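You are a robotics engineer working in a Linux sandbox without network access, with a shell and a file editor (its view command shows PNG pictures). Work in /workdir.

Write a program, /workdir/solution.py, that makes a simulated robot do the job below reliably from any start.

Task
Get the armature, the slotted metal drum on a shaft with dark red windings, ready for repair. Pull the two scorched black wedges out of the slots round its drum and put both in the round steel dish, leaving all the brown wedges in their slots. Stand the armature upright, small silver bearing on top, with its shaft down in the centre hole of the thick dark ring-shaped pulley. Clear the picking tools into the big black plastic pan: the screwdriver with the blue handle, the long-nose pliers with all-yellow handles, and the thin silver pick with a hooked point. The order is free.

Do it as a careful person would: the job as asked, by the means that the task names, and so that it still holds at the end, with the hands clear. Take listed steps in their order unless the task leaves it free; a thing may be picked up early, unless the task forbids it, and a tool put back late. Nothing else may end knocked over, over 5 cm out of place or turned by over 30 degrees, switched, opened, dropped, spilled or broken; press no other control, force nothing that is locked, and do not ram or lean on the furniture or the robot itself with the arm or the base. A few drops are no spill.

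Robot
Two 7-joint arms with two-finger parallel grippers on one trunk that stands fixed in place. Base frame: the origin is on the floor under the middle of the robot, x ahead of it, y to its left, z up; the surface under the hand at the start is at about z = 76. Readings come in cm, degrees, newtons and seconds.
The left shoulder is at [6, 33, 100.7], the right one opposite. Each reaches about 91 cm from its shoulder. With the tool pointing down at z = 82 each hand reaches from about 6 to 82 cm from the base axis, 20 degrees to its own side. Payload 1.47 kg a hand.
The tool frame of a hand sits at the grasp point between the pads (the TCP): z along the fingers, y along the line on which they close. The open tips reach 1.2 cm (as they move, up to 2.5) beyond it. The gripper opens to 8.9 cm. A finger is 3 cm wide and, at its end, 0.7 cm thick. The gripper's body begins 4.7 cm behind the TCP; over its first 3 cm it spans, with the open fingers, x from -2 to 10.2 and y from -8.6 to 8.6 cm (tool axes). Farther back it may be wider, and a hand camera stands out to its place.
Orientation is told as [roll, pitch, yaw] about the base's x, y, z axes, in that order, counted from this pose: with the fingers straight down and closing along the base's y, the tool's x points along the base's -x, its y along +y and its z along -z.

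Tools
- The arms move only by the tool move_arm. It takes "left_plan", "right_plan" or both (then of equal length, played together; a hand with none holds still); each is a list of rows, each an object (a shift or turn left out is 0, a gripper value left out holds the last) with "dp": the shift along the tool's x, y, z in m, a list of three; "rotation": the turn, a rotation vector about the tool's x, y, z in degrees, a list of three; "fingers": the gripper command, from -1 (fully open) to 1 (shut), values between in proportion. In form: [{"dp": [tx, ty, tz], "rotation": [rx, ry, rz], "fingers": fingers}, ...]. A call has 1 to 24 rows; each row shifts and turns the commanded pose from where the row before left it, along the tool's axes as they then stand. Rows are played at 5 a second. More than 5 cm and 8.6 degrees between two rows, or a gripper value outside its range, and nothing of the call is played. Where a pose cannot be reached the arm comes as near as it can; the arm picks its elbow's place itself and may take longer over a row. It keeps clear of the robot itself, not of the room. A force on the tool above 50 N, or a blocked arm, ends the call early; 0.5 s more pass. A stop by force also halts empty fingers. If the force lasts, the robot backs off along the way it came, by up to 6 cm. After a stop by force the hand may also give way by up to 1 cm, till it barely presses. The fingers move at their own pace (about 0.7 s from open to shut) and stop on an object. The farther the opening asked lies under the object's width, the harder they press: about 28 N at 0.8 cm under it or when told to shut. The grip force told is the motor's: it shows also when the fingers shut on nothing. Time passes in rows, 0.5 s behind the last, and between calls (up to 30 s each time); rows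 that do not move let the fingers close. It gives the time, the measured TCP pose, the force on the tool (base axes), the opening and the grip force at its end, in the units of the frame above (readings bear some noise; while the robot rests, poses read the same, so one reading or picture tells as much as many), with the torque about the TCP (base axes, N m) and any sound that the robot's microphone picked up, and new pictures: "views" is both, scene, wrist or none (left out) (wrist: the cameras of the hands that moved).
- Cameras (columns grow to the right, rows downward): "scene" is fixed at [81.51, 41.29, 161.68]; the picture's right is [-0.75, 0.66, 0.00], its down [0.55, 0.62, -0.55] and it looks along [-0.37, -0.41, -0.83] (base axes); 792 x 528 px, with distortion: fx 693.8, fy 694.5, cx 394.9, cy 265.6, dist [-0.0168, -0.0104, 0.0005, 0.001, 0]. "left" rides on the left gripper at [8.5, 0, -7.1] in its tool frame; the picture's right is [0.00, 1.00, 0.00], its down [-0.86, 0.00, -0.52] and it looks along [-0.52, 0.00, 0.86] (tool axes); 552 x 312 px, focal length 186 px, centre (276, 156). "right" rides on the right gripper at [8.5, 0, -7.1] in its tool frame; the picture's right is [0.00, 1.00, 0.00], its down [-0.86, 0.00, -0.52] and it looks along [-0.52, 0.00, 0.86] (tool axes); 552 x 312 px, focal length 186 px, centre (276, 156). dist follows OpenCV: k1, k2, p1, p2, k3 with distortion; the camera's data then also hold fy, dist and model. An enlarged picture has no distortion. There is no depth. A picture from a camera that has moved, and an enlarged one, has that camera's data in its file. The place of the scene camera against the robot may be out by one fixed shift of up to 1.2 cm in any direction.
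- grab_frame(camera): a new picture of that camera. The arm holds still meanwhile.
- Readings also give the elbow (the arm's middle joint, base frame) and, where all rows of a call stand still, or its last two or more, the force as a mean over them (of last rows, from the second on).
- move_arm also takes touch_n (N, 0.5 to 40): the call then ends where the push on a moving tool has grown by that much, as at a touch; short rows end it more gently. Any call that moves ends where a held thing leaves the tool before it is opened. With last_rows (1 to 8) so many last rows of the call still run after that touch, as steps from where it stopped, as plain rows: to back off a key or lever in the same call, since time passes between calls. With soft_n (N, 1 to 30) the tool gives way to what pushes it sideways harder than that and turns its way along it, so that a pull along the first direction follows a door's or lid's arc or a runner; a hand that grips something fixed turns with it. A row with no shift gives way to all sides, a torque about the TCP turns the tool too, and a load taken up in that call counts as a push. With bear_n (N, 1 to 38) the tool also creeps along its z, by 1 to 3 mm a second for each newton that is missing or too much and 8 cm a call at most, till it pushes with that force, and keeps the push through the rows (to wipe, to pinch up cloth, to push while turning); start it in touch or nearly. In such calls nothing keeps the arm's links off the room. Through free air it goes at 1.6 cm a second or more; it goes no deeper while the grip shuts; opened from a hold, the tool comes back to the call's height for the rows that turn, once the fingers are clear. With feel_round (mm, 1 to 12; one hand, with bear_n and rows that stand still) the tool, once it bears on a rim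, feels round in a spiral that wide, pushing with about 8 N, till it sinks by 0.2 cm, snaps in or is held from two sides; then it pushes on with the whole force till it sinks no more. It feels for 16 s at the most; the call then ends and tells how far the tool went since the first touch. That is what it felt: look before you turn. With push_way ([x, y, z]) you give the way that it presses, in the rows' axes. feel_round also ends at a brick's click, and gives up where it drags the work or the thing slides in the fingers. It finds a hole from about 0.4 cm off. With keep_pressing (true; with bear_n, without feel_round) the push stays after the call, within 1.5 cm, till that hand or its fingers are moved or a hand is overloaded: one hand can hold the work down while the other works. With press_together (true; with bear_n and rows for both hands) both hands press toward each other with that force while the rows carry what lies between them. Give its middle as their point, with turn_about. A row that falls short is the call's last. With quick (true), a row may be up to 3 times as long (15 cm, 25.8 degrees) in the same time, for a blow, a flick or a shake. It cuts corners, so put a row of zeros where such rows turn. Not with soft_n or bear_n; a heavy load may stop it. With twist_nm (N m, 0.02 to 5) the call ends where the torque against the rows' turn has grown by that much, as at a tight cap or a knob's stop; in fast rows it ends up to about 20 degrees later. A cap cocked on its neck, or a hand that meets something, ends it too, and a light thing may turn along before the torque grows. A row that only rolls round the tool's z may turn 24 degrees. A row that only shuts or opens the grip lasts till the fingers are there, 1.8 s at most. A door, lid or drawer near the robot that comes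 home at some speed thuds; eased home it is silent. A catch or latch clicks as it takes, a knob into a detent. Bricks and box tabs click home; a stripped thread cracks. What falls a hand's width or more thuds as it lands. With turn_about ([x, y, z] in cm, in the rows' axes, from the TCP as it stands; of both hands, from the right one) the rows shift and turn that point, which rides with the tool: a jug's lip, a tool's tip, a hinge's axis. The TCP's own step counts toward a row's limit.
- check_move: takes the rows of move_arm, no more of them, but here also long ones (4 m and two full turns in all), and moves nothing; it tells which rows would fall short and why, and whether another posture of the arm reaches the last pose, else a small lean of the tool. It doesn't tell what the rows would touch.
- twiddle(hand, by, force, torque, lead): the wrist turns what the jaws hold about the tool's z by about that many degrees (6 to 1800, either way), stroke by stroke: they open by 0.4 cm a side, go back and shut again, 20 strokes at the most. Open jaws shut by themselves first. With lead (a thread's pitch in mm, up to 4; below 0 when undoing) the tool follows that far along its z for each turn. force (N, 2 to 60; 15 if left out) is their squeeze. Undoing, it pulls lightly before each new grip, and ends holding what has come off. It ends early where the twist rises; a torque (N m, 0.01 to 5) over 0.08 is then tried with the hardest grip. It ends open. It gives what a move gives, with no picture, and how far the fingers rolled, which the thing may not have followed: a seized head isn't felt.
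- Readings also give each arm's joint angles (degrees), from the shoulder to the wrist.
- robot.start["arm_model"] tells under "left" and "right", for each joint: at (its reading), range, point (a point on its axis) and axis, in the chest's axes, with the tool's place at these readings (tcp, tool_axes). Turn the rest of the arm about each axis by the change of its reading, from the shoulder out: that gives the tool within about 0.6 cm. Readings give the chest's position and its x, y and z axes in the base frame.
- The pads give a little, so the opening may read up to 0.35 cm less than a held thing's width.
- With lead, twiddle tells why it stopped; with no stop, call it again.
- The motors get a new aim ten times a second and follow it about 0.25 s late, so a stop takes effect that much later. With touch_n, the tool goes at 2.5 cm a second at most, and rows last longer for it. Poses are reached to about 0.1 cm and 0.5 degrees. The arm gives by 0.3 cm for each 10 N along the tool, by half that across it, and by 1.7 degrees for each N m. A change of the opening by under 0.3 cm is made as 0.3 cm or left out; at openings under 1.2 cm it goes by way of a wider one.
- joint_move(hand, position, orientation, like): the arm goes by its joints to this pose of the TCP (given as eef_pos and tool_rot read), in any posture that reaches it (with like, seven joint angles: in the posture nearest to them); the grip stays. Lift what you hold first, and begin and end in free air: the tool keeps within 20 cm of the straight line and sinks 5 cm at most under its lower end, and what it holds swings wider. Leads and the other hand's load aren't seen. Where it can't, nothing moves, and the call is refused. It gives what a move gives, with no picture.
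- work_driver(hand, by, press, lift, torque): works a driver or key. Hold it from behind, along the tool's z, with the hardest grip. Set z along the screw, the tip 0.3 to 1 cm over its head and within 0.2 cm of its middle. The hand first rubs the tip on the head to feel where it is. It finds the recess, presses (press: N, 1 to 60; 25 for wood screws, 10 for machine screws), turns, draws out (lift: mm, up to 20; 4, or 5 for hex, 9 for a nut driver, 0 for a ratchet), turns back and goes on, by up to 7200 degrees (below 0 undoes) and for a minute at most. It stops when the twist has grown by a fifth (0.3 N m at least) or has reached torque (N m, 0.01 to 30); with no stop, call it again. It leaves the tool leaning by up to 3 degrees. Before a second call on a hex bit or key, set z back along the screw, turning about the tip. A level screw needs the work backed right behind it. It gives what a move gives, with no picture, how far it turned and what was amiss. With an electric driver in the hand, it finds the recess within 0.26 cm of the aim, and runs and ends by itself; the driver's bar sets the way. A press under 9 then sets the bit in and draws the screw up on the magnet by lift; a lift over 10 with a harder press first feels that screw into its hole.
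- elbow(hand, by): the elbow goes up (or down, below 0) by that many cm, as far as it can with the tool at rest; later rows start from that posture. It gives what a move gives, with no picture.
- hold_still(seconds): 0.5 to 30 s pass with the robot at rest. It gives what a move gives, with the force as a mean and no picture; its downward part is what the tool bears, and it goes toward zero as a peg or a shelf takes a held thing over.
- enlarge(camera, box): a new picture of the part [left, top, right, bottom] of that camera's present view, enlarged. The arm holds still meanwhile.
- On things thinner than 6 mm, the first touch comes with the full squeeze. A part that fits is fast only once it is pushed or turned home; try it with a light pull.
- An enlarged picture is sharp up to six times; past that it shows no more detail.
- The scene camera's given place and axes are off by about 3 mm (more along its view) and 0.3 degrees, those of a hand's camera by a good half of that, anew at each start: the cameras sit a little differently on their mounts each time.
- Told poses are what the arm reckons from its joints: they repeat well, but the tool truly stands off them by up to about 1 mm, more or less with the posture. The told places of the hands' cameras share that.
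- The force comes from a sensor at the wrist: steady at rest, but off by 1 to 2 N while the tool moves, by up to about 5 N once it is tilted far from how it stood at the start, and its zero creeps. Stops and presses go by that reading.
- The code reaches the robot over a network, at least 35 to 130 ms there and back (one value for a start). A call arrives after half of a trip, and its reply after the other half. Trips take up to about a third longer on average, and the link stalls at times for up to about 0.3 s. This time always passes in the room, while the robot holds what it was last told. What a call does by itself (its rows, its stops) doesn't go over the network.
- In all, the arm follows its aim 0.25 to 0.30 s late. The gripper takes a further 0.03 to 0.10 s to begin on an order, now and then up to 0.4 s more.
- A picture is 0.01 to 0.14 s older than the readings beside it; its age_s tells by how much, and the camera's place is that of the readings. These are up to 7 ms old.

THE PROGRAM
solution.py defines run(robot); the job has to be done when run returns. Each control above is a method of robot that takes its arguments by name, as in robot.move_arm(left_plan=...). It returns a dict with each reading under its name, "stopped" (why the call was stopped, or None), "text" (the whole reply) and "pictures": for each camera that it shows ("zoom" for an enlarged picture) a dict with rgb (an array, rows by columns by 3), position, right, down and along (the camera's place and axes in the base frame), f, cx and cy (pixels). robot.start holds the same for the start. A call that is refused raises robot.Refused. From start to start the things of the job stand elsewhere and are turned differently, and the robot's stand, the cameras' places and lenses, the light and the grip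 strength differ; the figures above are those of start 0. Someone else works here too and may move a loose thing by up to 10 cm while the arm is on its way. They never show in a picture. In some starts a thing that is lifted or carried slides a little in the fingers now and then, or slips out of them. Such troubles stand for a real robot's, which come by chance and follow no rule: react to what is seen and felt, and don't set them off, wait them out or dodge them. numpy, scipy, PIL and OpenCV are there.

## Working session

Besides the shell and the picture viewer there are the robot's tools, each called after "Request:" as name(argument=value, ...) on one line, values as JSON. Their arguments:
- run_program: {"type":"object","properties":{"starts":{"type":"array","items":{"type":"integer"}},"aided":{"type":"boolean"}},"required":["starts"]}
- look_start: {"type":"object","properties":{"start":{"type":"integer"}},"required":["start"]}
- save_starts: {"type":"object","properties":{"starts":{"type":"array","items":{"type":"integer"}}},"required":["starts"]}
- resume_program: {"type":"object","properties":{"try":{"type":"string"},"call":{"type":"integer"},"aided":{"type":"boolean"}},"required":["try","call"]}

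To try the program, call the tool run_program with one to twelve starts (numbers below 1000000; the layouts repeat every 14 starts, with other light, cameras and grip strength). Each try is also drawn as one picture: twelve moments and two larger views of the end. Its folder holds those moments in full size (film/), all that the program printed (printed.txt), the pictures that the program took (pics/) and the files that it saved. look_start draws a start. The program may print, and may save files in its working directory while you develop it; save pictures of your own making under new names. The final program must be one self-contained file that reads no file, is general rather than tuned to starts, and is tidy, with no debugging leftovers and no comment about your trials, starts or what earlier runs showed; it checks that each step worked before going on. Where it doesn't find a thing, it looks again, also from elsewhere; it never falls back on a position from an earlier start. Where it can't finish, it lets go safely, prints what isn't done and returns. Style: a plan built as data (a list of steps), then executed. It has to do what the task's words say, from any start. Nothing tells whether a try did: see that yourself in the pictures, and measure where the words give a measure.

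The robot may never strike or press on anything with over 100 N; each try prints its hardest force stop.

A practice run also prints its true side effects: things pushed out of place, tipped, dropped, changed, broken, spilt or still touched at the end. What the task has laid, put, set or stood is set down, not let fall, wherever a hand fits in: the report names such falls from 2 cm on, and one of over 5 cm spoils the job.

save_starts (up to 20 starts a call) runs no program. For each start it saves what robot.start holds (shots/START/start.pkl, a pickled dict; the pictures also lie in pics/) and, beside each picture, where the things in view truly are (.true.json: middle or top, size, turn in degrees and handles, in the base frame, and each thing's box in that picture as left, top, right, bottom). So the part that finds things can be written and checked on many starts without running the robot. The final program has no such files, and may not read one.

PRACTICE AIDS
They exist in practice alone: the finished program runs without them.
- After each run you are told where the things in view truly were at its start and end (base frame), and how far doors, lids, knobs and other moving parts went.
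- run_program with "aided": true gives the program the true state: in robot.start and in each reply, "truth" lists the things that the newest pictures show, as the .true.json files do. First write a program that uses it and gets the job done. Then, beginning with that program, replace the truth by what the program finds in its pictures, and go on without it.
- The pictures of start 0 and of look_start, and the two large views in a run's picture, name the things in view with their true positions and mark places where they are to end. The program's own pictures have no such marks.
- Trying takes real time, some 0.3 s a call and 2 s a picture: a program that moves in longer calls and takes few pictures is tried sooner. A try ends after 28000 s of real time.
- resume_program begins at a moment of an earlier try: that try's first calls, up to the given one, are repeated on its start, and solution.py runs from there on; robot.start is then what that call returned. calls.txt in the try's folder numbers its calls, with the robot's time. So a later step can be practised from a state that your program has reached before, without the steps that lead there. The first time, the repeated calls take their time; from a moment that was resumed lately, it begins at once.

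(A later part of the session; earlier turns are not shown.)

```bash
cd /workdir && cat src/d_vision.py src/e_armature.py
```

```text
# --------------------------------------------------------------------------- pictures

BENCH = (20.0, 95.0, 60.0)      # the part of it that the arms can work on: nearest x, farthest x, half width


def ramp(value, zero, one):
    return np.clip((value - zero) / (one - zero), 0.0, 1.0)


def blurred(image, sigma):
    return cv2.GaussianBlur(image, (0, 0), sigma) if sigma > 0.25 else image


def look_up(image, spots):
    """The values of an image at spots given as column + 1j * row."""
    columns, rows = spots.real.astype(np.float32), spots.imag.astype(np.float32)
    return cv2.remap(np.ascontiguousarray(image, np.float32), columns, rows, cv2.INTER_LINEAR)


class View:
    """A picture with its camera. Screens are convex clouds of points that hide the scene behind them."""

    def __init__(self, picture, screens=()):
        self.rgb = picture["rgb"].astype(np.float32)
        self.eye = np.array(picture["position"], float)
        self.axes = np.array([picture["right"], picture["down"], picture["along"]], float)
        self.focal = np.array([picture["f"], picture.get("fy", picture["f"])])
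        self.centre = np.array([picture["cx"], picture["cy"]])
        self.distortion = picture.get("dist", (0.0,) * 5)
        self.clear = np.ones(self.rgb.shape[:2], np.float32)
        for cloud in screens:
            if self.depth(cloud).min() > 1:
                corners = np.clip(self.project(cloud), -2e4, 2e4).astype(np.int32)
                cv2.fillConvexPoly(self.clear, cv2.convexHull(corners), 0.0)

    def depth(self, points):
        return (points - self.eye) @ self.axes[2]

    def project(self, points):
        local = (points - self.eye) @ self.axes.T
        x, y = np.moveaxis(local[..., :2] / np.maximum(local[..., 2:], 1e-3), -1, 0)
        k1, k2, p1, p2, k3 = self.distortion
        r2 = np.minimum(x * x + y * y, 1.0)
        gain = 1 + r2 * (k1 + r2 * (k2 + r2 * k3))
        bent = [x * gain + 2 * p1 * x * y + p2 * (r2 + 2 * x * x), y * gain + p1 * (r2 + 2 * y * y) + 2 * p2 * x * y]
        return np.stack(bent, axis=-1) * self.focal + self.centre

    def features(self, points, scale):
        """Edges and colours on a grid of points that has `scale` points to the cm, and where they are in sight."""
        pixels = np.clip(self.project(points) - 0.5, -9, 9999).astype(np.float32)
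        clear = cv2.remap(self.clear, pixels, None, cv2.INTER_NEAREST)
        clear = cv2.erode(clear, np.ones((5, 5), np.uint8))
        if not clear.any():
            return {name: 0 * clear for name in FEATURES}, clear
        fineness = self.focal[0] / np.median(self.depth(points[clear > 0])) / scale
        rgb = cv2.remap(blurred(self.rgb, 0.4 * fineness), pixels, None, cv2.INTER_LINEAR, borderMode=cv2.BORDER_REPLICATE)
        r, g, b = np.moveaxis(np.log(blurred(rgb, 0.6) + 8), -1, 0)
        light, warm, sallow = (r + g + b) / 3, r - g, g - b
        width = np.hypot(1.0, 0.8 / fineness)
        steps = [(cv2.Sobel(c, -1, 1, 0) + 1j * cv2.Sobel(c, -1, 0, 1)) * width / 3 for c in (light, warm, sallow)]
        edges = sum(s * s for s in steps) / (sum(np.abs(s) ** 2 for s in steps) + 0.13 ** 2)
        bright = np.percentile(light[clear > 0], 75)
        colour = np.dstack([light - 2, 2 * warm + 2, 2 * sallow + 2])
        odd = colour - cv2.medianBlur(np.clip(colour * 60, 0, 255).astype(np.uint8), 2 * int(1.6 * scale) + 1) / np.float32(60)
        return {
            "edges": edges,
            "light": light,
            "red": warm - sallow,
            "blue": ramp(warm, -0.1, -0.45) * ramp(sallow, -0.05, -0.25),
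            "yellow": ramp(sallow - warm, 0.0, 0.2) * ramp(sallow, 0.2, 0.35) * ramp(warm, -0.15, 0.0),
            "wine": ramp(warm - sallow, 0.27, 0.5) * ramp(warm, 0.25, 0.45) * ramp(light - bright, -0.1, -0.4),
            "slender": ramp(np.linalg.norm(odd, axis=2), 0.12, 0.36),
            "sooty": ramp(np.linalg.norm(odd, axis=2), 0.2, 0.6) * ramp(odd[..., 0], -0.1, -0.35) * ramp(warm, 0.5, 0.35),
            "grey": ramp(warm + sallow, 0.42, 0.28),
            "black": ramp(light - bright, -0.25, -0.7) * ramp(np.abs(warm - 0.1), 0.45, 0.25),
        }, clear


FEATURES = ("edges", "light", "red", "blue", "yellow", "wine", "slender", "sooty", "grey", "black")


class Patch:
    """What some views show, laid on a square of a plane. Each spot is taken from the views that face it best."""

    def __init__(self, views, plane, half, scale):
        self.plane, self.scale, self.middle = plane, scale, int(half * scale)
        ticks = np.arange(-self.middle, self.middle + 1) / scale
        points = plane.p + ticks[None, :, None] * plane.R[:, 0] + ticks[:, None, None] * plane.R[:, 1]
        sums, total = dict.fromkeys(FEATURES, 0.0), 0.0
        for view in views:
            features, clear = view.features(points, scale)
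            weight = clear * (0.1 + np.abs(unit(view.eye - points) @ plane.R[:, 2])).astype(np.float32) ** 10
            total = total + weight
            sums = {name: sums[name] + weight * features[name] for name in FEATURES}
        self.points, self.clear = points, (total > 0).astype(np.float32)
        self.maps = {name: sums[name] / np.where(total > 0, total, 1) for name in FEATURES}

    def within(self, score, radius):
        """The smoothed map of scores, struck out beyond radius from the middle and off the bench."""
        x, y, _ = np.moveaxis(self.points, -1, 0)
        near = np.linalg.norm(self.points - self.plane.p, axis=-1) <= radius
        return np.where(near & (x > BENCH[0]) & (x < BENCH[1]) & (np.abs(y) < BENCH[2]), blurred(score, 0.7), -1.0)


# --------------------------------------------------------------------------- flat things

def arc(radius, start=0, end=180, centre=(0, 0)):
    angles = np.radians(np.linspace(start, end, 2 + int(abs(end - start) / 6)))
    return list(centre + radius * np.column_stack([np.cos(angles), np.sin(angles)]))


# Outlines from above, one half of each, with x along the thing. The body has the colour; lines are further edges.
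# The height is that of the outline; a thing looks the same again after period; detail is how finely it is drawn.
# A tell is two boxes (x, x, y, y), by how much more the colour must cover the first, as drawn or mirrored,
# and what failing that takes off the score. Gapes are the angles to which a thing with a pivot may stand open.
Shape = namedtuple("Shape", "height period detail colour body lines tells gapes", defaults=([], [], (0,)))
SHAPES = {
    "screwdriver": Shape(
        TABLE + 1.7, 360, 1.0, "blue",
        body=[(0, 0), (0, 0.7), (-0.7, 1), (-1.6, 0.87), (-3.2, 1.1), (-5.5, 1.3), (-7, 1.15), (-7.85, 0.6), (-7.85, 0)],
        lines=[[(0.2, 0.25), (7, 0.25)]]),
    "pliers": Shape(
        TABLE + 1.1, 360, 1.0, "yellow",
        body=[(-2, 0.55), (-1.65, 1.5), (-2.7, 1.8), (-4.5, 2), (-6.2, 2.1), (-8.3, 1.75), (-8.3, 0.78), (-6.2, 1.1),
              (-2.7, 0.77), (-2, 0.55)],
        lines=[[(3.8, 0.15), (0.8, 0.75), (0, 0.92), (-0.7, 0.8), (-1.65, 1.35)]],
        gapes=(0, 11, 22, 32)),
    "pick": Shape(
        TABLE + 0.9, 360, 1.3, "slender",
        body=[(-3.2, 0), (-3.2, 0.16), (0, 0.16), (0, 0.43), (4.9, 0.43), (4.9, 0)],
        lines=[[(-0.1, 0.16), (-2.8, 0.16)]],
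        tells=[((0.6, 4.3, -1, 1), (-2.6, -0.6, -1, 1), 0.12, 0.3),              # the handle is thicker than the stem,
               ((0.6, 4.3, -0.3, 0.3), (5.6, 6.6, -0.3, 0.3), 0.4, 0.3),         # it ends here
               ((0.6, 4.3, -0.3, 0.3), (0.6, 4.3, 0.75, 1.2), 0.5, 0.3),         # and is no thicker;
               ((-2.6, -0.6, -0.12, 0.12), (-5, -4.2, -0.2, 0.2), 0.25, 0.3),    # the stem ends there,
               ((-4, -2.9, 0.45, 0.95), (-4, -2.9, -0.95, -0.45), 0.09, 0.1)]),  # in a hook to one side
    "wedge": Shape(TABLE + 0.5, 180, 1.0, "sooty", body=[(1, 0), (1, 0.2), (-1, 0.2), (-1, 0)]),
    "pulley": Shape(TABLE + 4.1, 0, 1.3, None, body=arc(5.2), lines=[arc(r) for r in (1.75, 2.3, 2.95, 3.25, 4.0)]),
    "pulley's rim": Shape(TABLE + 4.1, 0, 1.3, None, body=arc(5.2)),
    "dish": Shape(TABLE + 4.2, 0, 0.7, "grey", body=arc(7.4)),
    "pan": Shape(
        TABLE + 5.8, 180, 0.5, "black",
        body=[(11, 0)] + arc(2.6, 0, 90, (8.4, 5.4)) + arc(2.6, 90, 180, (-8.4, 5.4)) + [(-11, 0)]),
}
FAIR_FIT, CLEAR_FIT = 0.55, 0.7

Sighting = namedtuple("Sighting", "score pose gape", defaults=(0,))


def opened(shape, gape):
    """The shape with its two halves spread by this angle about the pivot."""
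    def spread(line):
        points = np.array(line, float) @ [1, 1j]
        points *= np.exp(0.5j * np.radians(gape) * np.sign(points.real))
        return np.column_stack([points.real, points.imag])

    return shape._replace(body=spread(shape.body), lines=[spread(line) for line in shape.lines])


def traced(lines, scale):
    """Points, as complex numbers, every half grid step along the lines and their mirror images, and their ways."""
    points, ways = [], []
    for line in lines:
        corners = np.array(line, float) @ [1, 1j]
        for a, b in zip(corners, corners[1:]):
            n = int(np.ceil(abs(b - a) * 2 * scale))
            if n:
                points.append(a + (b - a) * (np.arange(n) + 0.5) / n)
                ways.append(np.full(n, (b - a) / abs(b - a) * np.sqrt(abs(b - a) / n)))
    points, ways = np.concatenate(points), np.concatenate(ways)
    return np.concatenate([points, points.conj()]), np.concatenate([ways, ways.conj()])


def extent(name):
    return float(np.abs(traced([SHAPES[name].body] + SHAPES[name].lines, 1)[0]).max())


def stencils(shape, yaw, scale):
    """Correlation kernels of a shape: edge ways, edge weights, and body against its surroundings."""
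    spin = np.exp(1j * np.radians(yaw))
    points, ways = traced([shape.body] + shape.lines, scale)
    length = np.sum(np.abs(ways) ** 2)
    spots = points * spin * scale
    rim = max(2, int(round(0.09 * np.abs(points).max() * scale)))
    half = int(np.abs(spots).max()) + 2 * rim + 2
    cells = np.round(spots.imag).astype(int) + half, np.round(spots.real).astype(int) + half
    across, weights = np.zeros((2 * half + 1,) * 2, np.complex64), np.zeros((2 * half + 1,) * 2, np.float32)
    np.add.at(across, cells, -(ways * spin) ** 2 / length)
    np.add.at(weights, cells, np.abs(ways) ** 2 / length)
    body, corners = np.zeros(weights.shape, np.uint8), np.array(shape.body, float) @ [1, 1j]
    for outline in (corners, corners.conj()):
        outline = outline * spin * scale + half * (1 + 1j)
        cv2.fillPoly(body, [np.round(16 * np.column_stack([outline.real, outline.imag])).astype(np.int32)], 1, shift=4)
    grown = [cv2.dilate(body, cv2.getStructuringElement(cv2.MORPH_ELLIPSE, (2 * k + 1,) * 2)) for k in (1, 1 + rim)]
    inside, around = cv2.erode(body, np.ones((2, 2), np.uint8)), grown[1] - grown[0]
    return across, weights, (inside / max(1, inside.sum())).astype(np.float32), (around / around.sum()).astype(np.float32)


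def correlate(image, kernel):
    return cv2.filter2D(np.ascontiguousarray(image, np.float32), -1, np.ascontiguousarray(kernel), borderType=cv2.BORDER_CONSTANT)


def match(shape, patch, yaws):
    """For each spot of the patch, how well the shape fits there at best, and at which yaw and gape."""
    best, best_form = np.full(patch.clear.shape, -1.0), np.zeros(patch.clear.shape + (2,))
    edges = patch.maps["edges"]
    for yaw, gape in itertools.product(yaws, shape.gapes):
        across, weights, inside, around = stencils(opened(shape, gape), yaw, patch.scale)
        score = correlate(edges.real, across.real) + correlate(edges.imag, across.imag)
        score /= np.maximum(correlate(patch.clear, weights), 0.7)
        if shape.colour:
            share = [correlate(patch.maps[shape.colour], part) / np.maximum(correlate(patch.clear, part), 0.6)
                     for part in (inside, around)]
            score = (score + share[0] - share[1]) / 2
        best_form[score > best] = yaw, gape
        best = np.maximum(best, score)
    return best, best_form


def peaks(score, apart, count):
    """(row, column) of the highest peaks of a map, highest first."""
    score, found = score.copy(), []
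    for _ in range(count):
        peak = cv2.minMaxLoc(score)[3]
        cv2.circle(score, peak, int(apart), -1.0, -1)
        found.append(peak[::-1])
    return found


def best_fits(shape, patch, yaws, radius, apart, count):
    """Where the shape fits best within radius of the middle of the patch."""
    scores, forms = match(shape, patch, yaws)
    return [Sighting(scores[cell], Pose(patch.points[cell], turn(UP, forms[cell][0])), forms[cell][1])
            for cell in peaks(patch.within(scores, radius), apart * patch.scale, count)]


def level(point, z):
    return Pose(at_height(point, z), np.eye(3))


def spot_flat(name, views, centre, radius, count):
    """The likeliest places of a flat thing within about radius of centre."""
    shape, size = SHAPES[name], extent(name)
    patch = Patch(views, level(centre, shape.height), radius + size, 4.5 * shape.detail)
    yaws = np.arange(0, shape.period or 1, min(15.0, 45 / size / shape.detail))
    return best_fits(shape._replace(gapes=shape.gapes[::2]), patch, yaws, radius, max(1.2, 0.6 * size), count)


def tell_margins(shape, views, pose):
    """By how much a thing that lies at the pose passes each tell of the shape."""
    patch = Patch(views, pose, max(np.abs(tell[:2]).max() for tell in shape.tells) + 1, 24)

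    def cover(x0, x1, y0, y1, mirror):
        box = np.linspace(x0, x1, 24) + 1j * mirror * np.linspace(y0, y1, 24)[:, None]
        spots = box * patch.scale + patch.middle * (1 + 1j)
        return look_up(patch.maps[shape.colour], spots).mean() if look_up(patch.clear, spots).mean() > 0.7 else np.nan

    return [np.nan_to_num([cover(*more, mirror) - cover(*less, mirror) for mirror in (1, -1)]).max() - least
            for more, less, least, _ in shape.tells]


def measure_flat(name, views, guess):
    """The pose of a flat thing that lies about at guess."""
    shape, size = SHAPES[name], extent(name)
    patch = Patch(views, level(guess.p, shape.height), 1.3 * size + 2, 9 * shape.detail)
    steps = np.arange(-5, 6) * 12 / size / shape.detail if shape.period else np.zeros(1)
    fit = best_fits(shape, patch, azimuth_of(guess.R[:, 0]) + steps, 0.4 + 0.1 * size, 0, 1)[0]
    if not shape.tells:
        return fit
    failings = ramp(np.array(tell_margins(shape, views, fit.pose)), 0, -0.1)
    return fit._replace(score=fit.score - failings @ [tell[-1] for tell in shape.tells])


def end_for_end(name, pose):
    """The pose in which a thing covers the same ground the other way round."""
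    along = np.array(SHAPES[name].body)[:, 0]
    return Pose(pose.p + (along.min() + along.max()) * pose.R[:, 0], rolled(pose.R))


def best_flat(name, view, centre, radius):
    """The best fit of a flat thing within about radius of centre, whichever way round it lies."""
    pose = spot_flat(name, [view], centre, radius, 1)[0].pose
    poses = [pose, end_for_end(name, pose)] if SHAPES[name].period == 360 else [pose]
    return best_first(measure_flat(name, [view], pose) for pose in poses)[0]


def spot_wedges(view, centre, radius, in_dish):
    """Small black bars that lie by themselves within radius of centre, at its height. In the dish, two may touch."""
    patch = Patch([view], Pose(centre, np.eye(3)), radius + 2, 24)
    _, labels, stats, _ = cv2.connectedComponentsWithStats((patch.maps["sooty"] > 0.5).astype(np.uint8))
    found = []
    for label in np.flatnonzero(stats[1:, cv2.CC_STAT_AREA] > 0.2 * patch.scale ** 2) + 1:
        blob = labels == label
        points = patch.points[blob]
        variances, axes = np.linalg.eigh(np.cov(points[:, :2].T))
        width, length = np.sqrt(12 * np.abs(variances))
        pose = Pose(points.mean(axis=0), turn(UP, azimuth_of(axes[:, 1])))
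        if flat_distance(pose.p, centre) > radius or not 1.7 < length < 4.4:
            continue
        is_bar = length < 2.3 and width < 0.6 and len(points) > 0.85 * length * width * patch.scale ** 2
        gap = cv2.distanceTransform((~blob).astype(np.uint8), cv2.DIST_L2, 3) / patch.scale
        around = (gap > 0.2) & (gap < 0.7)
        if in_dish:
            found += [Sighting(1.0, pose)] * (1 if is_bar else 2 * (len(points) < 1.9 * patch.scale ** 2))
        elif is_bar and patch.clear[around].all() and patch.maps["grey"][around].mean() < 0.6:
            found.append(Sighting(1 - patch.maps["slender"][around].mean() - abs(length - 2) / 2, pose))
    return best_first(found)


def best_first(sightings):
    return sorted(sightings, key=lambda sighting: -sighting.score)

# --------------------------------------------------------------------------- the armature in pictures

DRUM_RADIUS, DRUM_TOP = 3.8, 0.95
ARMATURE = {    # a stack of cylinders: from and to along the axis, counted from the middle toward the bearing; radius
    "long shaft": (-5.5, -2.2, 0.5),
    "lower windings": (-2.1, -1.2, 3.05),
    "drum": (-1.2, DRUM_TOP, DRUM_RADIUS),
    "upper windings": (DRUM_TOP, 1.8, 3.05),
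    "commutator": (1.8, 3.7, 1.33),
    "bearing": (4.0, 4.7, 1.1),
    "short shaft": (3.7, 5.5, 0.5),
}
SEATED = SHAPES["pulley"].height + 2.2      # height of the armature's middle when it stands in the pulley
LYING = TABLE + 4.2
RESTING_TILTS = (53, 90, 117)               # on an edge of the drum and an end of the shaft, or on the drum alone


def stands(armature):
    return armature.R[2, 2] > np.cos(np.radians(14))


def is_at_seat_height(armature):
    return stands(armature) and abs(armature.p[2] - SEATED) < 1.2


def on_cylinder(radius, s, angles):
    radius, s, angles = np.broadcast_arrays(radius, s, angles)
    return np.stack([radius * np.cos(angles), radius * np.sin(angles), s], axis=-1).reshape(-1, 3)


def unhidden(points, eye):
    """Which points, given in the armature's axes like the eye, are not behind a part of it."""
    low, high, radius = np.array(list(ARMATURE.values())).T
    ray = eye - points
    ends = (np.array([low + 0.03, high - 0.03])[:, None] - points[:, 2:]) / np.where(ray[:, 2:], ray[:, 2:], 1e-9)
    enter, leave = np.maximum(ends.min(axis=0), 0), np.minimum(ends.max(axis=0), 1)
    nearest = -np.sum(points[:, :2] * ray[:, :2], axis=1) / np.sum(ray[:, :2] ** 2, axis=1)
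    t = np.clip(nearest[:, None], enter, leave)
    distance = np.linalg.norm(points[:, None, :2] + t[..., None] * ray[:, None, :2], axis=2)
    return ~((enter < leave) & (distance < radius - 0.03)).any(axis=1)


def armature_marks(pose, eye):
    """Offsets from the middle of what the eye sees: edge points and their ways, windings, and bare metal."""
    R = frame(pose.R[:, 2], eye - pose.p + 1e-6)
    eye = (eye - pose.p) @ R
    edges, ways = [], []
    for name, (low, high, radius) in ARMATURE.items():
        if "windings" in name:
            continue
        angles = np.linspace(0, 2 * np.pi, int(10 + 14 * radius), endpoint=False)
        for s in (low, high) if name in ("drum", "bearing") else (max(low, high, key=abs),):
            edges.append(on_cylinder(radius, s, angles))
            ways.append(on_cylinder(1, 0, angles + np.pi / 2))
        if eye[0] > 1.2 * radius:
            flanks = np.arccos(radius / eye[0]) * np.array([-1, 1])
            edges.append(on_cylinder(radius, np.arange(low + 0.15, high, 0.25)[:, None], flanks))
            ways.append(np.tile(UP, (len(edges[-1]), 1)))
    edges, ways = np.vstack(edges), np.vstack(ways)
    angles = np.linspace(0, 2 * np.pi, 30, endpoint=False)
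    windings = np.vstack([on_cylinder(r, s, angles) for r, s in ((2.1, 1.8), (2.8, 1.8), (3.05, 1.35), (3.05, -1.7), (2.4, -2.1))])
    metal = np.vstack([on_cylinder(r, s, angles) for r, s in ((3.8, 0.5), (3.8, -0.7), (3.55, 0.95), (3.55, -1.2), (1.1, 4.4))])
    seen = unhidden(edges, eye)
    return [marks @ R.T for marks in (edges[seen], ways[seen], windings[unhidden(windings, eye)], metal[unhidden(metal, eye)])]


class Portrait(Patch):
    """A patch that faces the camera, on which points in space can be looked up."""

    def __init__(self, view, centre, half, scale):
        super().__init__([view], Pose(centre, frame(centre - view.eye, view.axes[0])), half, scale)
        self.eye = view.eye

    def spots(self, points):
        """Column + 1j * row."""
        local = (points - self.eye) @ self.plane.R
        return (local[..., 0] + 1j * local[..., 1]) / local[..., 2] * np.linalg.norm(self.plane.p - self.eye) * self.scale + self.middle * (1 + 1j)

    def read(self, image, points):
        return look_up(image, self.spots(points))

    def share(self, colour, points):
        """How much of each row of points has this colour."""
        return self.read(self.maps[colour], points).sum(axis=1) / np.maximum(self.read(self.clear, points).sum(axis=1), 0.5 * points.shape[1])

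    def edginess(self, edges, points, ways):
        """How well edges run along the ways through each row of points."""
        way = self.spots(points + 0.05 * ways) - self.spots(points)
        across = -way ** 2 / np.maximum(np.abs(way) ** 2, 1e-9)
        agreement = self.read(edges.real, points) * across.real + self.read(edges.imag, points) * across.imag
        return agreement.sum(axis=1) / np.maximum(self.read(self.clear, points).sum(axis=1), 0.6 * points.shape[1])


def settle(portrait, guess, give, stages):
    """Shift and tip a guess of the armature till it fits. It is held to its height and tilt as loosely as give."""
    random, pose = np.random.default_rng(0), guess
    for blur, spread, rounds in stages:
        edges = portrait.maps["edges"]
        edges = blurred(edges.real.copy(), blur * portrait.scale) + 1j * blurred(edges.imag.copy(), blur * portrait.scale)
        points, ways, windings, metal = armature_marks(pose, portrait.eye)
        mean, spreads = np.zeros(6), spread * np.array([1, 1, min(1.0, give), 0.13, 0.13, 0.13])
        for _ in range(rounds):
            trials = mean + spreads * random.normal(size=(100, 6))
            trials[0] = mean
            spins = Rotation.from_rotvec(np.cross(pose.R[:, 2], trials[:, 3:])).as_matrix().transpose(0, 2, 1)
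            places = (pose.p + trials[:, :3])[:, None]
            scores = (0.65 * portrait.edginess(edges, places + points @ spins, ways @ spins)
                      + 0.35 * (portrait.share("wine", places + windings @ spins) - portrait.share("wine", places + metal @ spins)))
            tilts = np.arccos(np.clip((pose.R[:, 2] @ spins)[:, 2], -1, 1)) - np.arccos(np.clip(guess.R[2, 2], -1, 1))
            scores -= 0.01 * np.log1p(((places[:, 0, 2] - guess.p[2]) ** 2 + (8 * tilts) ** 2) / give ** 2)
            elite = trials[np.argsort(-scores)[:12]]
            mean, spreads = elite.mean(axis=0), 0.4 * spreads + 0.6 * elite.std(axis=0)
        spin = Rotation.from_rotvec(np.cross(pose.R[:, 2], mean[3:])).as_matrix()
        pose = Pose(pose.p + mean[:3], spin @ pose.R)
    return Sighting(scores.max(), pose)


def measure_armature(view, guess, give=0.3):
    """The pose of the armature, which is about at guess."""
    return settle(Portrait(view, guess.p, 9, 14), guess, give, [(0.2, 0.5, 5), (0.08, 0.25, 6), (0.04, 0.1, 6)])


def spot_windings(views, centre, radius, count):
    """The likeliest places of the dark red windings within about radius of centre."""
    patch = Patch(views, level(centre, LYING + 1.5), radius + 3, 4)
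    wine = blurred(patch.maps["wine"], 1.5 * patch.scale)
    return [Sighting(wine[cell], level(patch.points[cell], LYING + 1.5))
            for cell in peaks(patch.within(wine, radius), 6 * patch.scale, count)]


def pose_armature(view, windings):
    """The pose of an armature whose windings are seen at this point, however it rests on the bench or on something."""
    portrait, sight, found = Portrait(view, windings, 11, 7), windings - view.eye, []
    rests = [(SEATED, 0, 0)] + [(LYING, tilt, yaw) for tilt in RESTING_TILTS for yaw in range(0, 360, 20)]
    for height, tilt, yaw in rests:
        R = turn(UP, yaw) @ turn([0, 1, 0], tilt)
        offset = armature_marks(Pose(windings, R), view.eye)[2].mean(axis=0)
        middle = windings + sight * (height + offset[2] - windings[2]) / sight[2] - offset
        found.append(settle(portrait, Pose(middle, R), 0.3, [(0.2, 0.7, 3)]))
    lifts = [shifted(s.pose, sight * lift / sight[2]) for s in best_first(found)[:4] for lift in (0, 1.7, 3.3)]
    found = [settle(portrait, pose, 0.3, [(0.15, 0.4, 4), (0.08, 0.2, 3)]) for pose in lifts]
    return best_first(measure_armature(view, sighting.pose) for sighting in best_first(found)[:4])[0]


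def wedge_signs(view, armature):
    """Directions from the axis to the slots that face the camera, and how clearly a wedge sticks out of each.

    A scorched wedge shows as an even, colourless bar against the red windings or the bright end of the drum."""
    R = frame(armature.R[:, 2], view.eye - armature.p)
    portrait = Portrait(view, armature.p + R @ [3, 0, 1], 4, 36)
    angles = np.radians(np.arange(-52, 52.5))

    def bars(radius, low, high, aside=0.0):
        """Lightness and redness along lines parallel to the axis, one for each angle."""
        points = armature.p + on_cylinder(radius, np.linspace(low, high, 12), angles[:, None]).reshape(-1, 12, 3) @ R.T
        points += np.reshape(aside, (-1, 1, 1)) * unit(np.cross(R[:, 2], view.eye - points))
        return np.array([portrait.read(portrait.maps[name], points) for name in ("light", "red")])

    flank = bars(DRUM_RADIUS, -0.8, 0.6)
    groove = np.minimum(np.roll(flank[0], 5, axis=0), np.roll(flank[0], -5, axis=0)).mean(axis=1) - flank[0].mean(axis=1)
    slots = [k for k in range(5, len(angles) - 5) if groove[k] >= max(0.15, groove[max(5, k - 9):min(k + 10, len(angles) - 5)].max())]
    steel, windings = np.median(flank[1]), np.median(bars(2.6, 1.8, 1.8)[1])
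    half_width = 0.1 * np.abs(np.cos(1.15 * angles)) + 0.22 * np.abs(np.sin(1.15 * angles))
    light, red = np.mean([bars(3.5, 1.45, 2.25, k * half_width) for k in (-0.4, 0, 0.4)], axis=0)
    plain = (ramp((red - steel) / max(0.2, windings - steel), 0.7, 0.35)
             * ramp(np.abs(light - np.median(light, axis=1, keepdims=True)), 0.35, 0.15))
    beside = [bars(3.5, 1.45, 2.25, k * (half_width + 0.14)) for k in (-1, 1)]
    signs = np.min([(plain * ramp(np.maximum((other[0] - light) / 0.5, (other[1] - red) / 0.25), 0, 1)).mean(axis=1)
                    for other in beside], axis=0)
    return on_cylinder(1, 0, angles[slots]) @ R.T, np.array([signs[k - 3:k + 4].max() for k in slots])
```

```bash
cd /workdir && cat src/f_routes.py src/g_eyes.py
```

```text
# --------------------------------------------------------------------------- grasps and routes

# Places along a thing to take it by, its widths there, their slack, the extra opening on the way down,
# how high above the bench the finger tips may stop, how far they press into it as they shut, and the thing's middle.
Grip = namedtuple("Grip", "stations widths slack spread highest press middle")
GRIPS = {
    "screwdriver": Grip((-6.5, -5.0), (2.6, 2.6), 0.45, 1.1, 1.7, -0.05, 0.0),
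    "pliers": Grip((-3.2, 1.0, -5.4), (3.95, 1.9, 4.3), 0.6, 1.15, 0.85, 0.0, -2.2),
    "pick": Grip((1.9, 0.6, 3.4), (0.85, 0.85, 0.85), 0.2, 1.5, 0.85, -0.03, 0.6),
    "wedge": Grip((0.0, 1.1, -1.1), (0.3, 0.3, 0.3), 0.22, 1.4, 0.7, 0.25, 0.0),
}
MAT = TABLE + 0.5
DISH_FLOOR = TABLE + 1.4
OVER_PULLEY = SEATED + 5.0      # heights of the armature's middle: with its shaft clear of the pulley,
OVER_MAT = SEATED + 2.4         # and clear of the small things on the mat
WEDGES_FACE = -142.0            # the azimuth from which one hand reaches both wedges while the other steadies
CARRY = TABLE + 8.0             # finger tips with a light thing in them pass over the rims at this height
FINGER_WIDTH = 3.0
HAND_CORNERS = np.array([(x, s * y, z) for s in (-1, 1) for x, y, z in
                         [(2, 3, -4.7), (2, 7, -4.7), (-2, 3, -4.7), (-2, 7, -4.7), (6, 2, -4.7), (10, 2, -4.7),
                          (1.5, 4, -2), (-1.5, 4, -2)]])
OPEN_TIPS = np.array([(x, s * y, 1.5) for s in (-1, 1) for x in (-1.5, 1.5) for y in (4.4, 5.2)])

Fetch = namedtuple("Fetch", "station way lean yaw")
Stand = namedtuple("Stand", "side slant camera_up tilt yaw")
Pull = namedtuple("Pull", "tilt skew")


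def flat_grasp(name, thing, how):
    """The pose in which the fingers straddle a thing that lies flat, their lowest corners on the mat."""
    grip = GRIPS[name]
    R = leaning(azimuth_of(thing.R[:, 0]) + how.way, how.lean)
    point = at_height(thing.p + grip.stations[how.station] * thing.R[:, 0], MAT)
    lowest_corner = FINGER_WIDTH * (0.5 * abs(R[2, 0]) * UP + 0.4 * R[2, 0] * R[:, 0] * [1, 1, 0])
    return Pose(point + lowest_corner - tip_reach(grip.widths[how.station]) * R[:, 2], R)


def turning_point(start, goal, dish):
    """A point between start and the robot from which the way to goal passes wide of the dish, if it can."""
    def room(point):
        return min(13, round(min(flat_distance(point + f * (goal - point), dish.p) for f in np.linspace(0, 1, 9))))

    return max((np.array([min(start[0], goal[0] + ahead), *start[1:]]) for ahead in (12, 16, 20, 24)), key=room)


def flat_carry(name, thing, grasp, berth, yaw, dish):
    """Lift the thing, draw it off the clutter toward the robot, then turn it and bring it over its berth."""
    rise = (CARRY + tip_reach(0) - grasp.p[2]) * UP
    lifted, middle = shifted(grasp, rise), thing.p + GRIPS[name].middle * thing.R[:, 0] + rise
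    corner = turning_point(middle, berth.p, dish)
    drawn = shifted(lifted, corner - middle)
    return [lifted, drawn] + swung(drawn, corner, yaw, at_height(berth.p, middle[2]))


def crowding(pose, armature):
    """A cost for a hand whose body comes close to the armature."""
    if armature is None:
        return 0.0
    corners = pose.p + HAND_CORNERS @ pose.R.T
    gap = min(np.linalg.norm(corners - armature.p - s * armature.R[:, 2], axis=1).min() - r
              for s, r in ((0.0, 4.0), (2.8, 1.6), (4.6, 1.2)))
    return 8.0 * max(0.0, 2.5 - gap)


def fetch_routes(rig, name, thing, berths, dish, armature):
    routes = []
    stations = range(len(GRIPS[name].stations))
    for hand, station, way, lean in itertools.product(SIDE, stations, (0, 180), (0, 10, 18, 28, -15)):
        grasp = flat_grasp(name, thing, Fetch(station, way, lean, 0))
        hover = shifted(grasp, 6 * UP)
        cost = 3 * station + {0: 0, 10: 1, 18: 3, 28: 7, -15: 6}[lean] + crowding(grasp, armature)
        for berth in berths:
            for yaw in both_ways(azimuth_of(berth.R[:, 0]) - azimuth_of(thing.R[:, 0])):
                carry = flat_carry(name, thing, grasp, berth, yaw, dish)
                poses = [rig.over(hand, hover), hover, grasp] + carry + [shifted(carry[-1], -8 * UP)]
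                routes.append(Route(hand, poses, cost + abs(yaw) / 90, Fetch(station, way, lean, round(yaw))))
    return routes


def side_frame(armature, side):
    """The armature's axes, the first pointing to the side that the hand comes from.

    That side is an azimuth where it stands, and an angle from the top where it lies."""
    if stands(armature):
        return frame(armature.R[:, 2], heading(side))
    return frame(armature.R[:, 2], UP) @ turn(UP, side)


def drum_grasp(armature, how):
    """The pose with the fingers on two sides of the drum and the hand slanting off the armature's axis."""
    R = side_frame(armature, how.side) @ turn([0, 1, 0], how.slant)
    tips = armature.p - 0.13 * armature.R[:, 2] - 1.1 * R[:, 2] - 0.4 * R[:, 0]
    return Pose(tips + tip_reach(2 * DRUM_RADIUS) * R[:, 2], frame(-R[:, 2], R[:, 0] * (-1 if how.camera_up else 1)))


def facing(armature, side):
    """The azimuth to which the hand's side of the armature points once it has been tipped upright."""
    return side if stands(armature) else azimuth_of(-armature.R[:, 2])


def carried(grasp, thing, goal):
    """Where the hand that holds the thing so has to be for the thing to be at goal."""
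    Q = goal.R @ thing.R.T
    return Pose(goal.p + Q @ (grasp.p - thing.p), Q @ grasp.R)


def scrapes(pose):
    """Whether the body of the hand comes down among the things on the mat."""
    return (pose.p + HAND_CORNERS @ pose.R.T)[:, 2].min() < TABLE + 2.8 or pose.R[2, 2] > -0.45


def stubbing(grasp, pulley):
    """A cost for open fingers that would come down on the pulley or the mat before they are round the drum."""
    tips = grasp.p + OPEN_TIPS @ grasp.R.T
    ground = np.where(np.linalg.norm((tips - pulley.p)[:, :2], axis=1) < extent("pulley") + 0.3, pulley.p[2], MAT)
    return 25 * max(0.0, np.max(ground - tips[:, 2]))


def drum_grasps(rig, armature, pulley, slants):
    """Routes as far as a grasp on the drum."""
    sides = range(80, 281, 20) if stands(armature) else (0, 15, -15, 25, -25)
    for hand, side, slant, camera_up in itertools.product(SIDE, sides, slants, (True, False)):
        how = Stand(side, slant, camera_up, 0, 0)
        grasp = drum_grasp(armature, how)
        hover = backed(grasp, 7)
        if not scrapes(grasp):
            cost = stubbing(grasp, pulley) + (abs(side - 180) / 30 if stands(armature) else abs(side) / 8)
            yield Route(hand, [rig.over(hand, hover), hover, grasp], cost, how)


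def extended(route, poses, cost, how):
    return Route(route.hand, route.poses + poses, route.cost + cost, how)


def tipping_carry(arm, armature, grasp, pulley, how):
    """Lift the armature, turn it where the arm has room, and hold it at its new tilt just short of the pulley."""
    off = (armature.p - pulley.p) * [1, 1, 0]
    in_front = np.linalg.norm(off) > 11.5 and unit(off)[0] < -0.7
    middle = at_height(armature.p, max(LYING, armature.p[2]) + 2.6 if in_front else OVER_PULLEY)
    lifted = shifted(grasp, middle - armature.p)
    turning = swung(lifted, middle, how.yaw, middle)
    inward = max((arm.drawn_in(pose, 2.0).p - pose.p for pose in turning), key=np.linalg.norm)
    short = (at_height(pulley.p, OVER_MAT) + 12 * unit(off + inward) if in_front
             else at_height(pulley.p, OVER_PULLEY) + 12 * heading(180))
    goal = Pose(short, turn(UP, facing(armature, how.side) + how.yaw) @ turn([0, 1, 0], -how.tilt))
    tipped = carried(grasp, Pose(armature.p, side_frame(armature, how.side)), goal)
    return [lifted] + [shifted(pose, inward) for pose in [lifted] + turning] + [tipped]


def stand_routes(rig, armature, pulley, wedges):
    """Ways to stand the armature in the pulley, cheapest where its scorched wedges come to face the hands."""
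    routes = []
    for route in drum_grasps(rig, armature, pulley, (45, 53, 37, 60)):
        grasp, (side, slant, camera_up, _, _) = route.poses[-1], route.detail
        held = Pose(armature.p, side_frame(armature, side))
        offset = azimuth_of(np.sum(wedges, axis=0) @ held.R) if len(wedges) else 0.0
        for end in WEDGES_FACE - 9 + np.array([0, -8, 8, -18, -30, -45, -60, -80, 20]):
            seated = carried(grasp, held, Pose(at_height(pulley.p, SEATED), turn(UP, end)))
            miss = abs(wrap(end + offset - WEDGES_FACE))
            for yaw in both_ways(end - facing(armature, side)):
                how = route.detail._replace(yaw=round(yaw))
                carry = tipping_carry(rig.arms[route.hand], armature, grasp, pulley, how)
                cost = 20 * np.tanh(miss / 70) + abs(yaw) / 90 + abs(slant - 45) / 5 + 6 * (not camera_up)
                routes.append(extended(route, carry + [shifted(seated, (OVER_PULLEY - SEATED) * UP), seated], cost, how))
    return [route for route in routes if not scrapes(route.poses[-1])]


def turning_carry(armature, grasp, yaw):
    """Turn the armature about its axis, lifted off its seat but with the shaft in the hole."""
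    return swung(shifted(grasp, 0.9 * UP), armature.p, yaw, armature.p)


def turning_routes(rig, armature, pulley, out):
    """Ways to turn the seated armature, cheapest where they bring the slot at `out` to face the hands."""
    wanted, routes = wrap(WEDGES_FACE - azimuth_of(out)), []
    for route, share in itertools.product(drum_grasps(rig, armature, pulley, (45, 53, 37)), (1, 0.75, 0.55, 0.35)):
        how = route.detail._replace(yaw=round(share * wanted))
        cost = abs(wanted - how.yaw) / 5 + abs(how.slant - 45) / 5 + 6 * (not how.camera_up)
        routes.append(extended(route, turning_carry(armature, route.poses[-1], how.yaw), cost, how))
    return routes


def righting_routes(rig, armature, pulley):
    """Ways to lay the armature down in front of the pulley: bearing up, or else at least turned toward the robot."""
    tilts, routes = {RESTING_TILTS[0], round(np.degrees(np.arccos(armature.R[2, 2])))}, []
    grasps = drum_grasps(rig, armature, pulley, range(30, 151, 15))
    for route, tilt, yaw in itertools.product(grasps, tilts, range(-180, 181, 45)):
        grasp, how = route.poses[-1], route.detail._replace(tilt=tilt, yaw=yaw)
        carry = tipping_carry(rig.arms[route.hand], armature, grasp, pulley, how)
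        laid = Pose(at_height(carry[-1].p, LYING), carry[-1].R)
        cost = abs(yaw) / 45 + 8 * (2 + grasp.R[2, 2] + laid.R[2, 2])
        if tilt != RESTING_TILTS[0]:
            cost += 15 + 15 * max(0.0, 0.3 - heading(facing(armature, how.side) + yaw)[0])
        routes.append(extended(route, carry + [laid], cost, how))
    return [route for route in routes if not scrapes(route.poses[-1])]


def wedge_grasp(armature, out, how):
    """The pose with the finger tips against the drum's upper edge, on either side of a wedge."""
    R = leaning(azimuth_of(-out) + how.skew, how.tilt)
    edge = armature.p + DRUM_RADIUS * out + DRUM_TOP * armature.R[:, 2]
    return Pose(edge + 0.33 * R[:, 0] - (tip_reach(0) - 0.03) * R[:, 2], R)


def wedge_carry(grasp, out, berth, release):
    """Draw the wedge up out of its slot and away from the armature, and bring it over its berth."""
    drawn = shifted(grasp, 1.6 * UP)
    return [drawn, shifted(drawn, 5 * out), Pose(at_height(berth, CARRY) - tip_reach(0) * release[:, 2], release)]


def pull_routes(rig, armature, out, berth):
    routes = []
    for hand, tilt, skew, lean in itertools.product(SIDE, (45, 54, 62), (0, -9, 9), (0, 22)):
        how = Pull(tilt, skew)
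        grasp = wedge_grasp(armature, out, how)
        hover = backed(grasp, 2)
        outward = azimuth_of(berth - rig.arms[hand].shoulder)
        carry = wedge_carry(grasp, out, berth, leaning(outward + 20 * (not lean) * np.sign(wrap(azimuth_of(-out) - outward)), lean))
        viewpoint = shifted(grasp, 11 * out + 4 * UP)
        poses = [rig.over(hand, viewpoint), viewpoint, hover, grasp] + carry + [shifted(carry[-1], -8 * UP)]
        routes.append(Route(hand, poses, (tilt - 45) / 4 + abs(skew) + lean / 10 + 8 * (hand == "left"), how))
    return routes


def bearing_grasp(armature, R):
    """The pose with the lower corners of the fingers on the bearing."""
    upward = R[:, 0] * np.sign(R[2, 0])
    return Pose(armature.p + 3.7 * armature.R[:, 2] + 1.5 * upward - 2.2 * R[:, 2], R)


def steady_routes(rig, hand, armature, other_heading):
    """Ways to take the standing armature by its bearing, well aside of the other hand."""
    routes = []
    for apart, tilt, camera_up in itertools.product((90, 100, 115), (50, 60, 40), (False, True)):
        R = leaning(other_heading - SIDE[hand] * apart, tilt)
        grasp = bearing_grasp(armature, R if camera_up else rolled(R))
        hover = backed(grasp, 7)
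        cost = abs(apart - 100) / 5 + abs(tilt - 50) / 4 + 10 * camera_up
        routes.append(Route(hand, [rig.over(hand, hover), hover, grasp], cost))
    return routes

# --------------------------------------------------------------------------- looking

BALL = unit([np.roll((0, a, b), k) for a in (-1, 1) for b in (-1.62, 1.62) for k in range(3)])
MIDDLE_OF_BENCH = np.array([52.0, 0.0, TABLE])
SURVEYS = [[(34, 26), (64, 20)], [(44, 38), (58, 6), (30, 8)]]     # places to look down from, on each hand's side
SURE_OF_ARMATURE, SURE_OF_WEDGE = 0.37, 0.5
NOTHING = Sighting(0.0, None)


def finger_screens(pose, opening):
    inner, tip = opening / 2 - 0.1, tip_reach(opening) + 0.1
    outline = [(inner, tip), (inner + 1, tip), (inner, tip - 4), (inner + 3.6, tip - 4), (inner + 4.2, -4.7), (inner, -4.7)]
    clouds = [[(x, s * y, z) for x in (-1.7, 1.7) for y, z in outline] for s in (-1, 1)]
    clouds.append([(x, y, -4.7) for x in (-2, 2.4) for y in (-9, 9)])
    return [pose.p + np.array(cloud) @ pose.R.T for cloud in clouds]


def looking_down(eye, azimuth, tilt=0.0):
    """The pose of a hand whose camera is at eye and looks down, tipped by tilt toward azimuth."""
    R = leaning(azimuth, CAMERA_LEAN + tilt)
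    return Pose(eye - R @ CAMERA_IN_TOOL, R)


def has_moved(before, after):
    return flat_distance(before.p, after.p) > 2.0


Slot = namedtuple("Slot", "score way")


class Eyes:
    """Finds things with the cameras and remembers where each was seen last."""

    def __init__(self, rig):
        self.rig, self.known, self.gapes, self.overview = rig, {}, {}, []
        self.vain_searches = Counter()
        self.first = dict(rig.robot.start["pictures"])
        self.first_poses = {hand: rig.pose(hand) for hand in SIDE}

    # ----- pictures

    def screens(self, camera, subject=None):
        """What hides the scene from a camera: the fingers, the arms, and a load unless the picture is of that."""
        clouds = []
        for hand, arm in self.rig.arms.items():
            pose, opening = self.rig.pose(hand), self.rig.opening(hand)
            clouds += finger_screens(pose, opening)
            if self.rig.is_gripping(hand) and (subject is None or np.linalg.norm(subject - pose.p) > 6):
                clouds.append(pose.p + 0.7 * opening * BALL)
            if hand != camera:
                centres, radii = arm.balls(self.rig.posture(hand))
                clouds += [centre + 0.85 * radius * BALL for centre, radius in zip(centres[0, :-1], radii)]
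        return clouds

    def frame(self, camera, subject=None):
        return View(self.rig.call("grab_frame", camera=camera)["pictures"][camera], self.screens(camera, subject))

    def zoom(self, camera, centre, radius):
        """A picture enlarged so far that it just holds a ball of this radius."""
        lens, size = View(self.first[camera]), np.array(self.first[camera]["rgb"].shape[1::-1])
        point = centre if camera == "scene" else carried(Pose(centre, np.eye(3)), self.rig.pose(camera), self.first_poses[camera]).p
        corners = np.clip(lens.project(point + radius * 1.15 * BALL), 0, size)
        part = np.clip(np.max(np.ptp(corners, axis=0) / size), 1 / 6, 1)
        if part > 0.9:
            return self.frame(camera, centre)
        corner = np.clip((corners.min(axis=0) + corners.max(axis=0) - part * size) / 2, 0, size - part * size)
        reply = self.rig.call("enlarge", camera=camera, box=np.concatenate([corner, corner + part * size]).round(1).tolist())
        return View(reply["pictures"]["zoom"], self.screens(camera, centre))

    def bring_camera(self, routes):
        """Begin the best of the routes, with the other hand out of the way; gives the hand."""
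        route = self.rig.begin(routes, self.rig.make_room)
        self.rig.set_opening(route.hand, FULL_OPENING)
        return route.hand

    def look_down_on(self, point):
        routes = []
        for hand, aside, short in itertools.product(SIDE, (0, -25, 25, -60, 60), (4, 10, 18, -6)):
            azimuth = azimuth_of(point - self.rig.arms[hand].shoulder) + aside
            eye = at_height(point, CRUISE + 11) - short * heading(azimuth)
            pose = looking_down(eye, azimuth, short - 4)
            if short <= 4 and self.rig.is_at(hand, pose, within=5, turned=12):
                return hand
            crossing = max(0.0, -SIDE[hand] * point[1] - 5) / 3
            way = flat_distance(self.rig.pose(hand).p, point) / 15
            routes.append(Route(hand, [pose], abs(short - 4) + abs(aside) / 8 + crossing + way))
        return self.bring_camera(routes)

    def survey(self, round_):
        """Picture the whole bench from above; the second round does it from other places and with the scene camera."""
        self.overview = []
        for hand in SIDE:
            self.rig.park(hand)
        if round_:
            self.overview.append(self.frame("scene"))
        for hand, side in SIDE.items():
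            for x, y in SURVEYS[round_]:
                poses = [looking_down(np.array([x, side * y, CRUISE + 13]), side * aside) for aside in (0, -25, 25)]
                self.bring_camera([Route(hand, [pose], 2 * k) for k, pose in enumerate(poses)])
                self.overview.append(self.frame(hand))

    # ----- things

    @staticmethod
    def candidates(name, views, centre, radius, count):
        if name == "armature":
            return [s.pose for s in spot_windings(views, centre, radius, count) if s.score > 0.08]
        if name == "wedge":
            return [s.pose for view in views for s in spot_wedges(view, at_height(centre, MAT), radius, False)][:count]
        sightings = [s for s in spot_flat(name, views, centre, radius, count * (3 if SHAPES[name].tells else 1)) if s.score > 0.2]
        if SHAPES[name].tells:
            sightings = best_first(measure_flat(name, views, s.pose) for s in sightings)
        return [s.pose for s in sightings[:count]]

    def examine(self, name, camera, guess):
        """Take a close look at a place; gives what fits the thing best there."""
        if name == "armature":
            view = self.zoom(camera, guess.p, 8.0)
            fit = pose_armature(view, spot_windings([view], guess.p, 5, 1)[0].pose.p)
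            return fit._replace(score=fit.score * FAIR_FIT / SURE_OF_ARMATURE)
        centre = at_height(guess.p, SHAPES[name].height)
        view = self.zoom(camera, centre, extent(name) + 2)
        if name == "wedge":
            return (spot_wedges(view, centre, 2, False) + [NOTHING])[0]
        return best_flat(name, view, centre, 3)

    def watch(self, name, camera, guess):
        """Look for a thing at and round a place without moving; gives its pose if it is there."""
        best = self.examine(name, camera, guess)
        if best.score < CLEAR_FIT or has_moved(guess, best.pose):
            for other in self.candidates(name, [self.frame(camera)], guess.p, 22, 3):
                best = best_first([best, self.examine(name, camera, other)])[0]
                if best.score >= CLEAR_FIT:
                    break
        if best.score < FAIR_FIT:
            return None
        self.known[name], self.gapes[name] = best.pose, best.gape
        return best.pose

    def guesses(self, name):
        """Places to look for a thing: where it was seen last, then the likeliest in ever fresher surveys."""
        if name in self.known:
            yield self.known[name]
            del self.known[name]
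        for round_ in ([None] if self.overview else []) + [0, 1]:
            if round_ is not None:
                self.survey(round_)
            yield from self.candidates(name, self.overview, MIDDLE_OF_BENCH, 56, 3)

    def find(self, name):
        """The pose of a thing, from a fresh look at it from above."""
        for guess in self.guesses(name) if self.vain_searches[name] < 2 else ():
            try:
                found = self.watch(name, self.look_down_on(guess.p), guess)
            except OutOfReach:
                continue
            if found:
                return found
        self.vain_searches[name] += 1
        raise Lost(f"the {name} is nowhere to be seen")

    def recall(self, name):
        return self.known[name] if name in self.known else self.find(name)

    def confirm(self, name, hand):
        """The pose of a thing that the hand has come near."""
        found = self.watch(name, hand, self.known[name]) or self.watch(name, "scene", self.known[name])
        if found is None:
            raise Setback(f"the {name} is no longer where it was")
        return found

    def follow(self, name, hand):
        """The pose of the thing that a load is about to be put in: the known one, unless it is clearly elsewhere."""
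        for camera in (hand, "scene"):
            known = self.known[name]
            score, pose, _ = best_flat(name, self.frame(camera), known.p, 12)
            if has_moved(known, pose) and score >= CLEAR_FIT:
                self.known[name] = pose
            if not has_moved(self.known[name], pose) and score >= 0.75 * FAIR_FIT:
                break
        return self.known[name]

    def is_in_pulley(self, armature):
        """Whether the armature stands at the height of its seat, with the pulley's rim showing all round it."""
        if not is_at_seat_height(armature):
            return False
        rim = best_flat("pulley's rim", self.zoom(self.look_down_on(armature.p), armature.p, 8), armature.p, 1.3)
        if rim.score >= 0.9 * FAIR_FIT:
            self.known["pulley"] = rim.pose
        return rim.score >= 0.9 * FAIR_FIT

    def armature_at(self, camera, guess, give):
        """The pose of the armature if it is about at guess."""
        sighting = measure_armature(self.zoom(camera, guess.p + guess.R[:, 2], 6.5), guess, give)
        if sighting.score < 0.85 * SURE_OF_ARMATURE:
            raise Setback("the armature is not where it should be")
        return sighting.pose

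    def slots_from(self, hand, within):
        """The slots within an angle of a hand's camera: how clearly a wedge sticks out of each, and its direction."""
        known = self.known["armature"]
        guess, give = (level(known.p, SEATED), 0.12) if is_at_seat_height(known) else (known, 0.3)
        armature = self.known["armature"] = self.armature_at(hand, guess, give)
        eye = self.rig.pose(hand).p + self.rig.pose(hand).R @ CAMERA_IN_TOOL
        R = frame(armature.R[:, 2], eye - armature.p)
        directions, signs = wedge_signs(self.zoom(hand, armature.p + R @ [3.2, 0, 0.7], 2.6), armature)
        return best_first(Slot(sign, way) for sign, way in zip(signs, directions) if way @ R[:, 0] > np.cos(np.radians(within)))

    def look_across(self, armature, side):
        """Bring a camera to where it sees a side of the armature well, at a slant to its axis."""
        routes = []
        for hand, aside, slant in itertools.product(SIDE, (0, -15, 15), (50, 62, 42)):
            back = frame(armature.R[:, 2], side) @ turn(UP, aside) @ turn([0, 1, 0], slant)[:, 2]
            eye = armature.p + back * (CRUISE + 9 - armature.p[2]) / max(back[2], 0.55)
            tilt = np.degrees(np.arccos(back[2]))
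            azimuth = azimuth_of(-back if tilt > 20 else eye - self.rig.arms[hand].shoulder)
            pose = looking_down(at_height(eye, CRUISE + 11), azimuth, max(0.0, tilt - 25))
            routes.append(Route(hand, [pose], abs(aside) / 5 + abs(slant - 50) / 5))
        return self.bring_camera(routes)

    def wedges(self, wanted, empty=()):
        """Directions to the scorched wedges that stick out of the armature; looks round it till enough are seen.

        Slots at which the fingers have closed on nothing count for less."""
        armature, found = self.known["armature"], []
        sides = [heading(WEDGES_FACE + by) for by in (24, -24, 70, -70, -115)] if stands(armature) else [UP]
        for side in sides:
            if len(found) >= wanted:
                break
            try:
                slots = self.slots_from(self.look_across(armature, side), 32 if stands(armature) else 42)
            except Setback:
                continue
            for score, way in slots:
                if score - 0.2 * sum(way @ other > 0.985 for other in empty) >= SURE_OF_WEDGE and all(way @ other < 0.93 for other in found):
                    found.append(way)
        return found[:wanted]

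    def wedges_in_dish(self):
        floor = at_height(self.find("dish").p, DISH_FLOOR)
        return len(spot_wedges(self.zoom(self.look_down_on(floor), floor, 7), floor, 5.4, True))

    def loose_wedge(self, near):
        """Whether a wedge lies loose about there."""
        hand = self.look_down_on(near)
        ahead = heading(azimuth_of(self.rig.pose(hand).R[:, 0]))
        for along, across in ((0, 0), (-8, 0), (8, 0), (0, -14), (0, 14)):
            tile = at_height(near, MAT) + along * ahead + across * np.cross(UP, ahead)
            for guess in self.candidates("wedge", [self.zoom(hand, tile, 5)], tile, 9, 3):
                score, pose, _ = self.examine("wedge", hand, guess)
                if score >= FAIR_FIT:
                    self.known["wedge"] = pose
                    return True
        return False

    def bare_spot(self):
        """A wide empty place on the bench that both hands reach."""
        between = np.array([40.0, 0.0, TABLE])
        patch = Patch([self.frame(self.look_down_on(between))], level(between, TABLE), 32, 2)
        light = patch.maps["light"]
        bare = (patch.clear == 0) | (np.abs(light - np.percentile(light[patch.clear > 0], 70)) < 0.3)
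        room = cv2.distanceTransform(bare.astype(np.uint8), cv2.DIST_L2, 5) / patch.scale
        for name in ("dish", "pan"):
            room = np.minimum(room, np.linalg.norm(patch.points - level(self.recall(name).p, TABLE).p, axis=-1) - extent(name))
        worth = np.minimum(room, 12) - 0.1 * np.linalg.norm(patch.points - between, axis=-1)
        return patch.points[peaks(patch.within(worth.astype(np.float32), 16), 1, 1)[0]]
```

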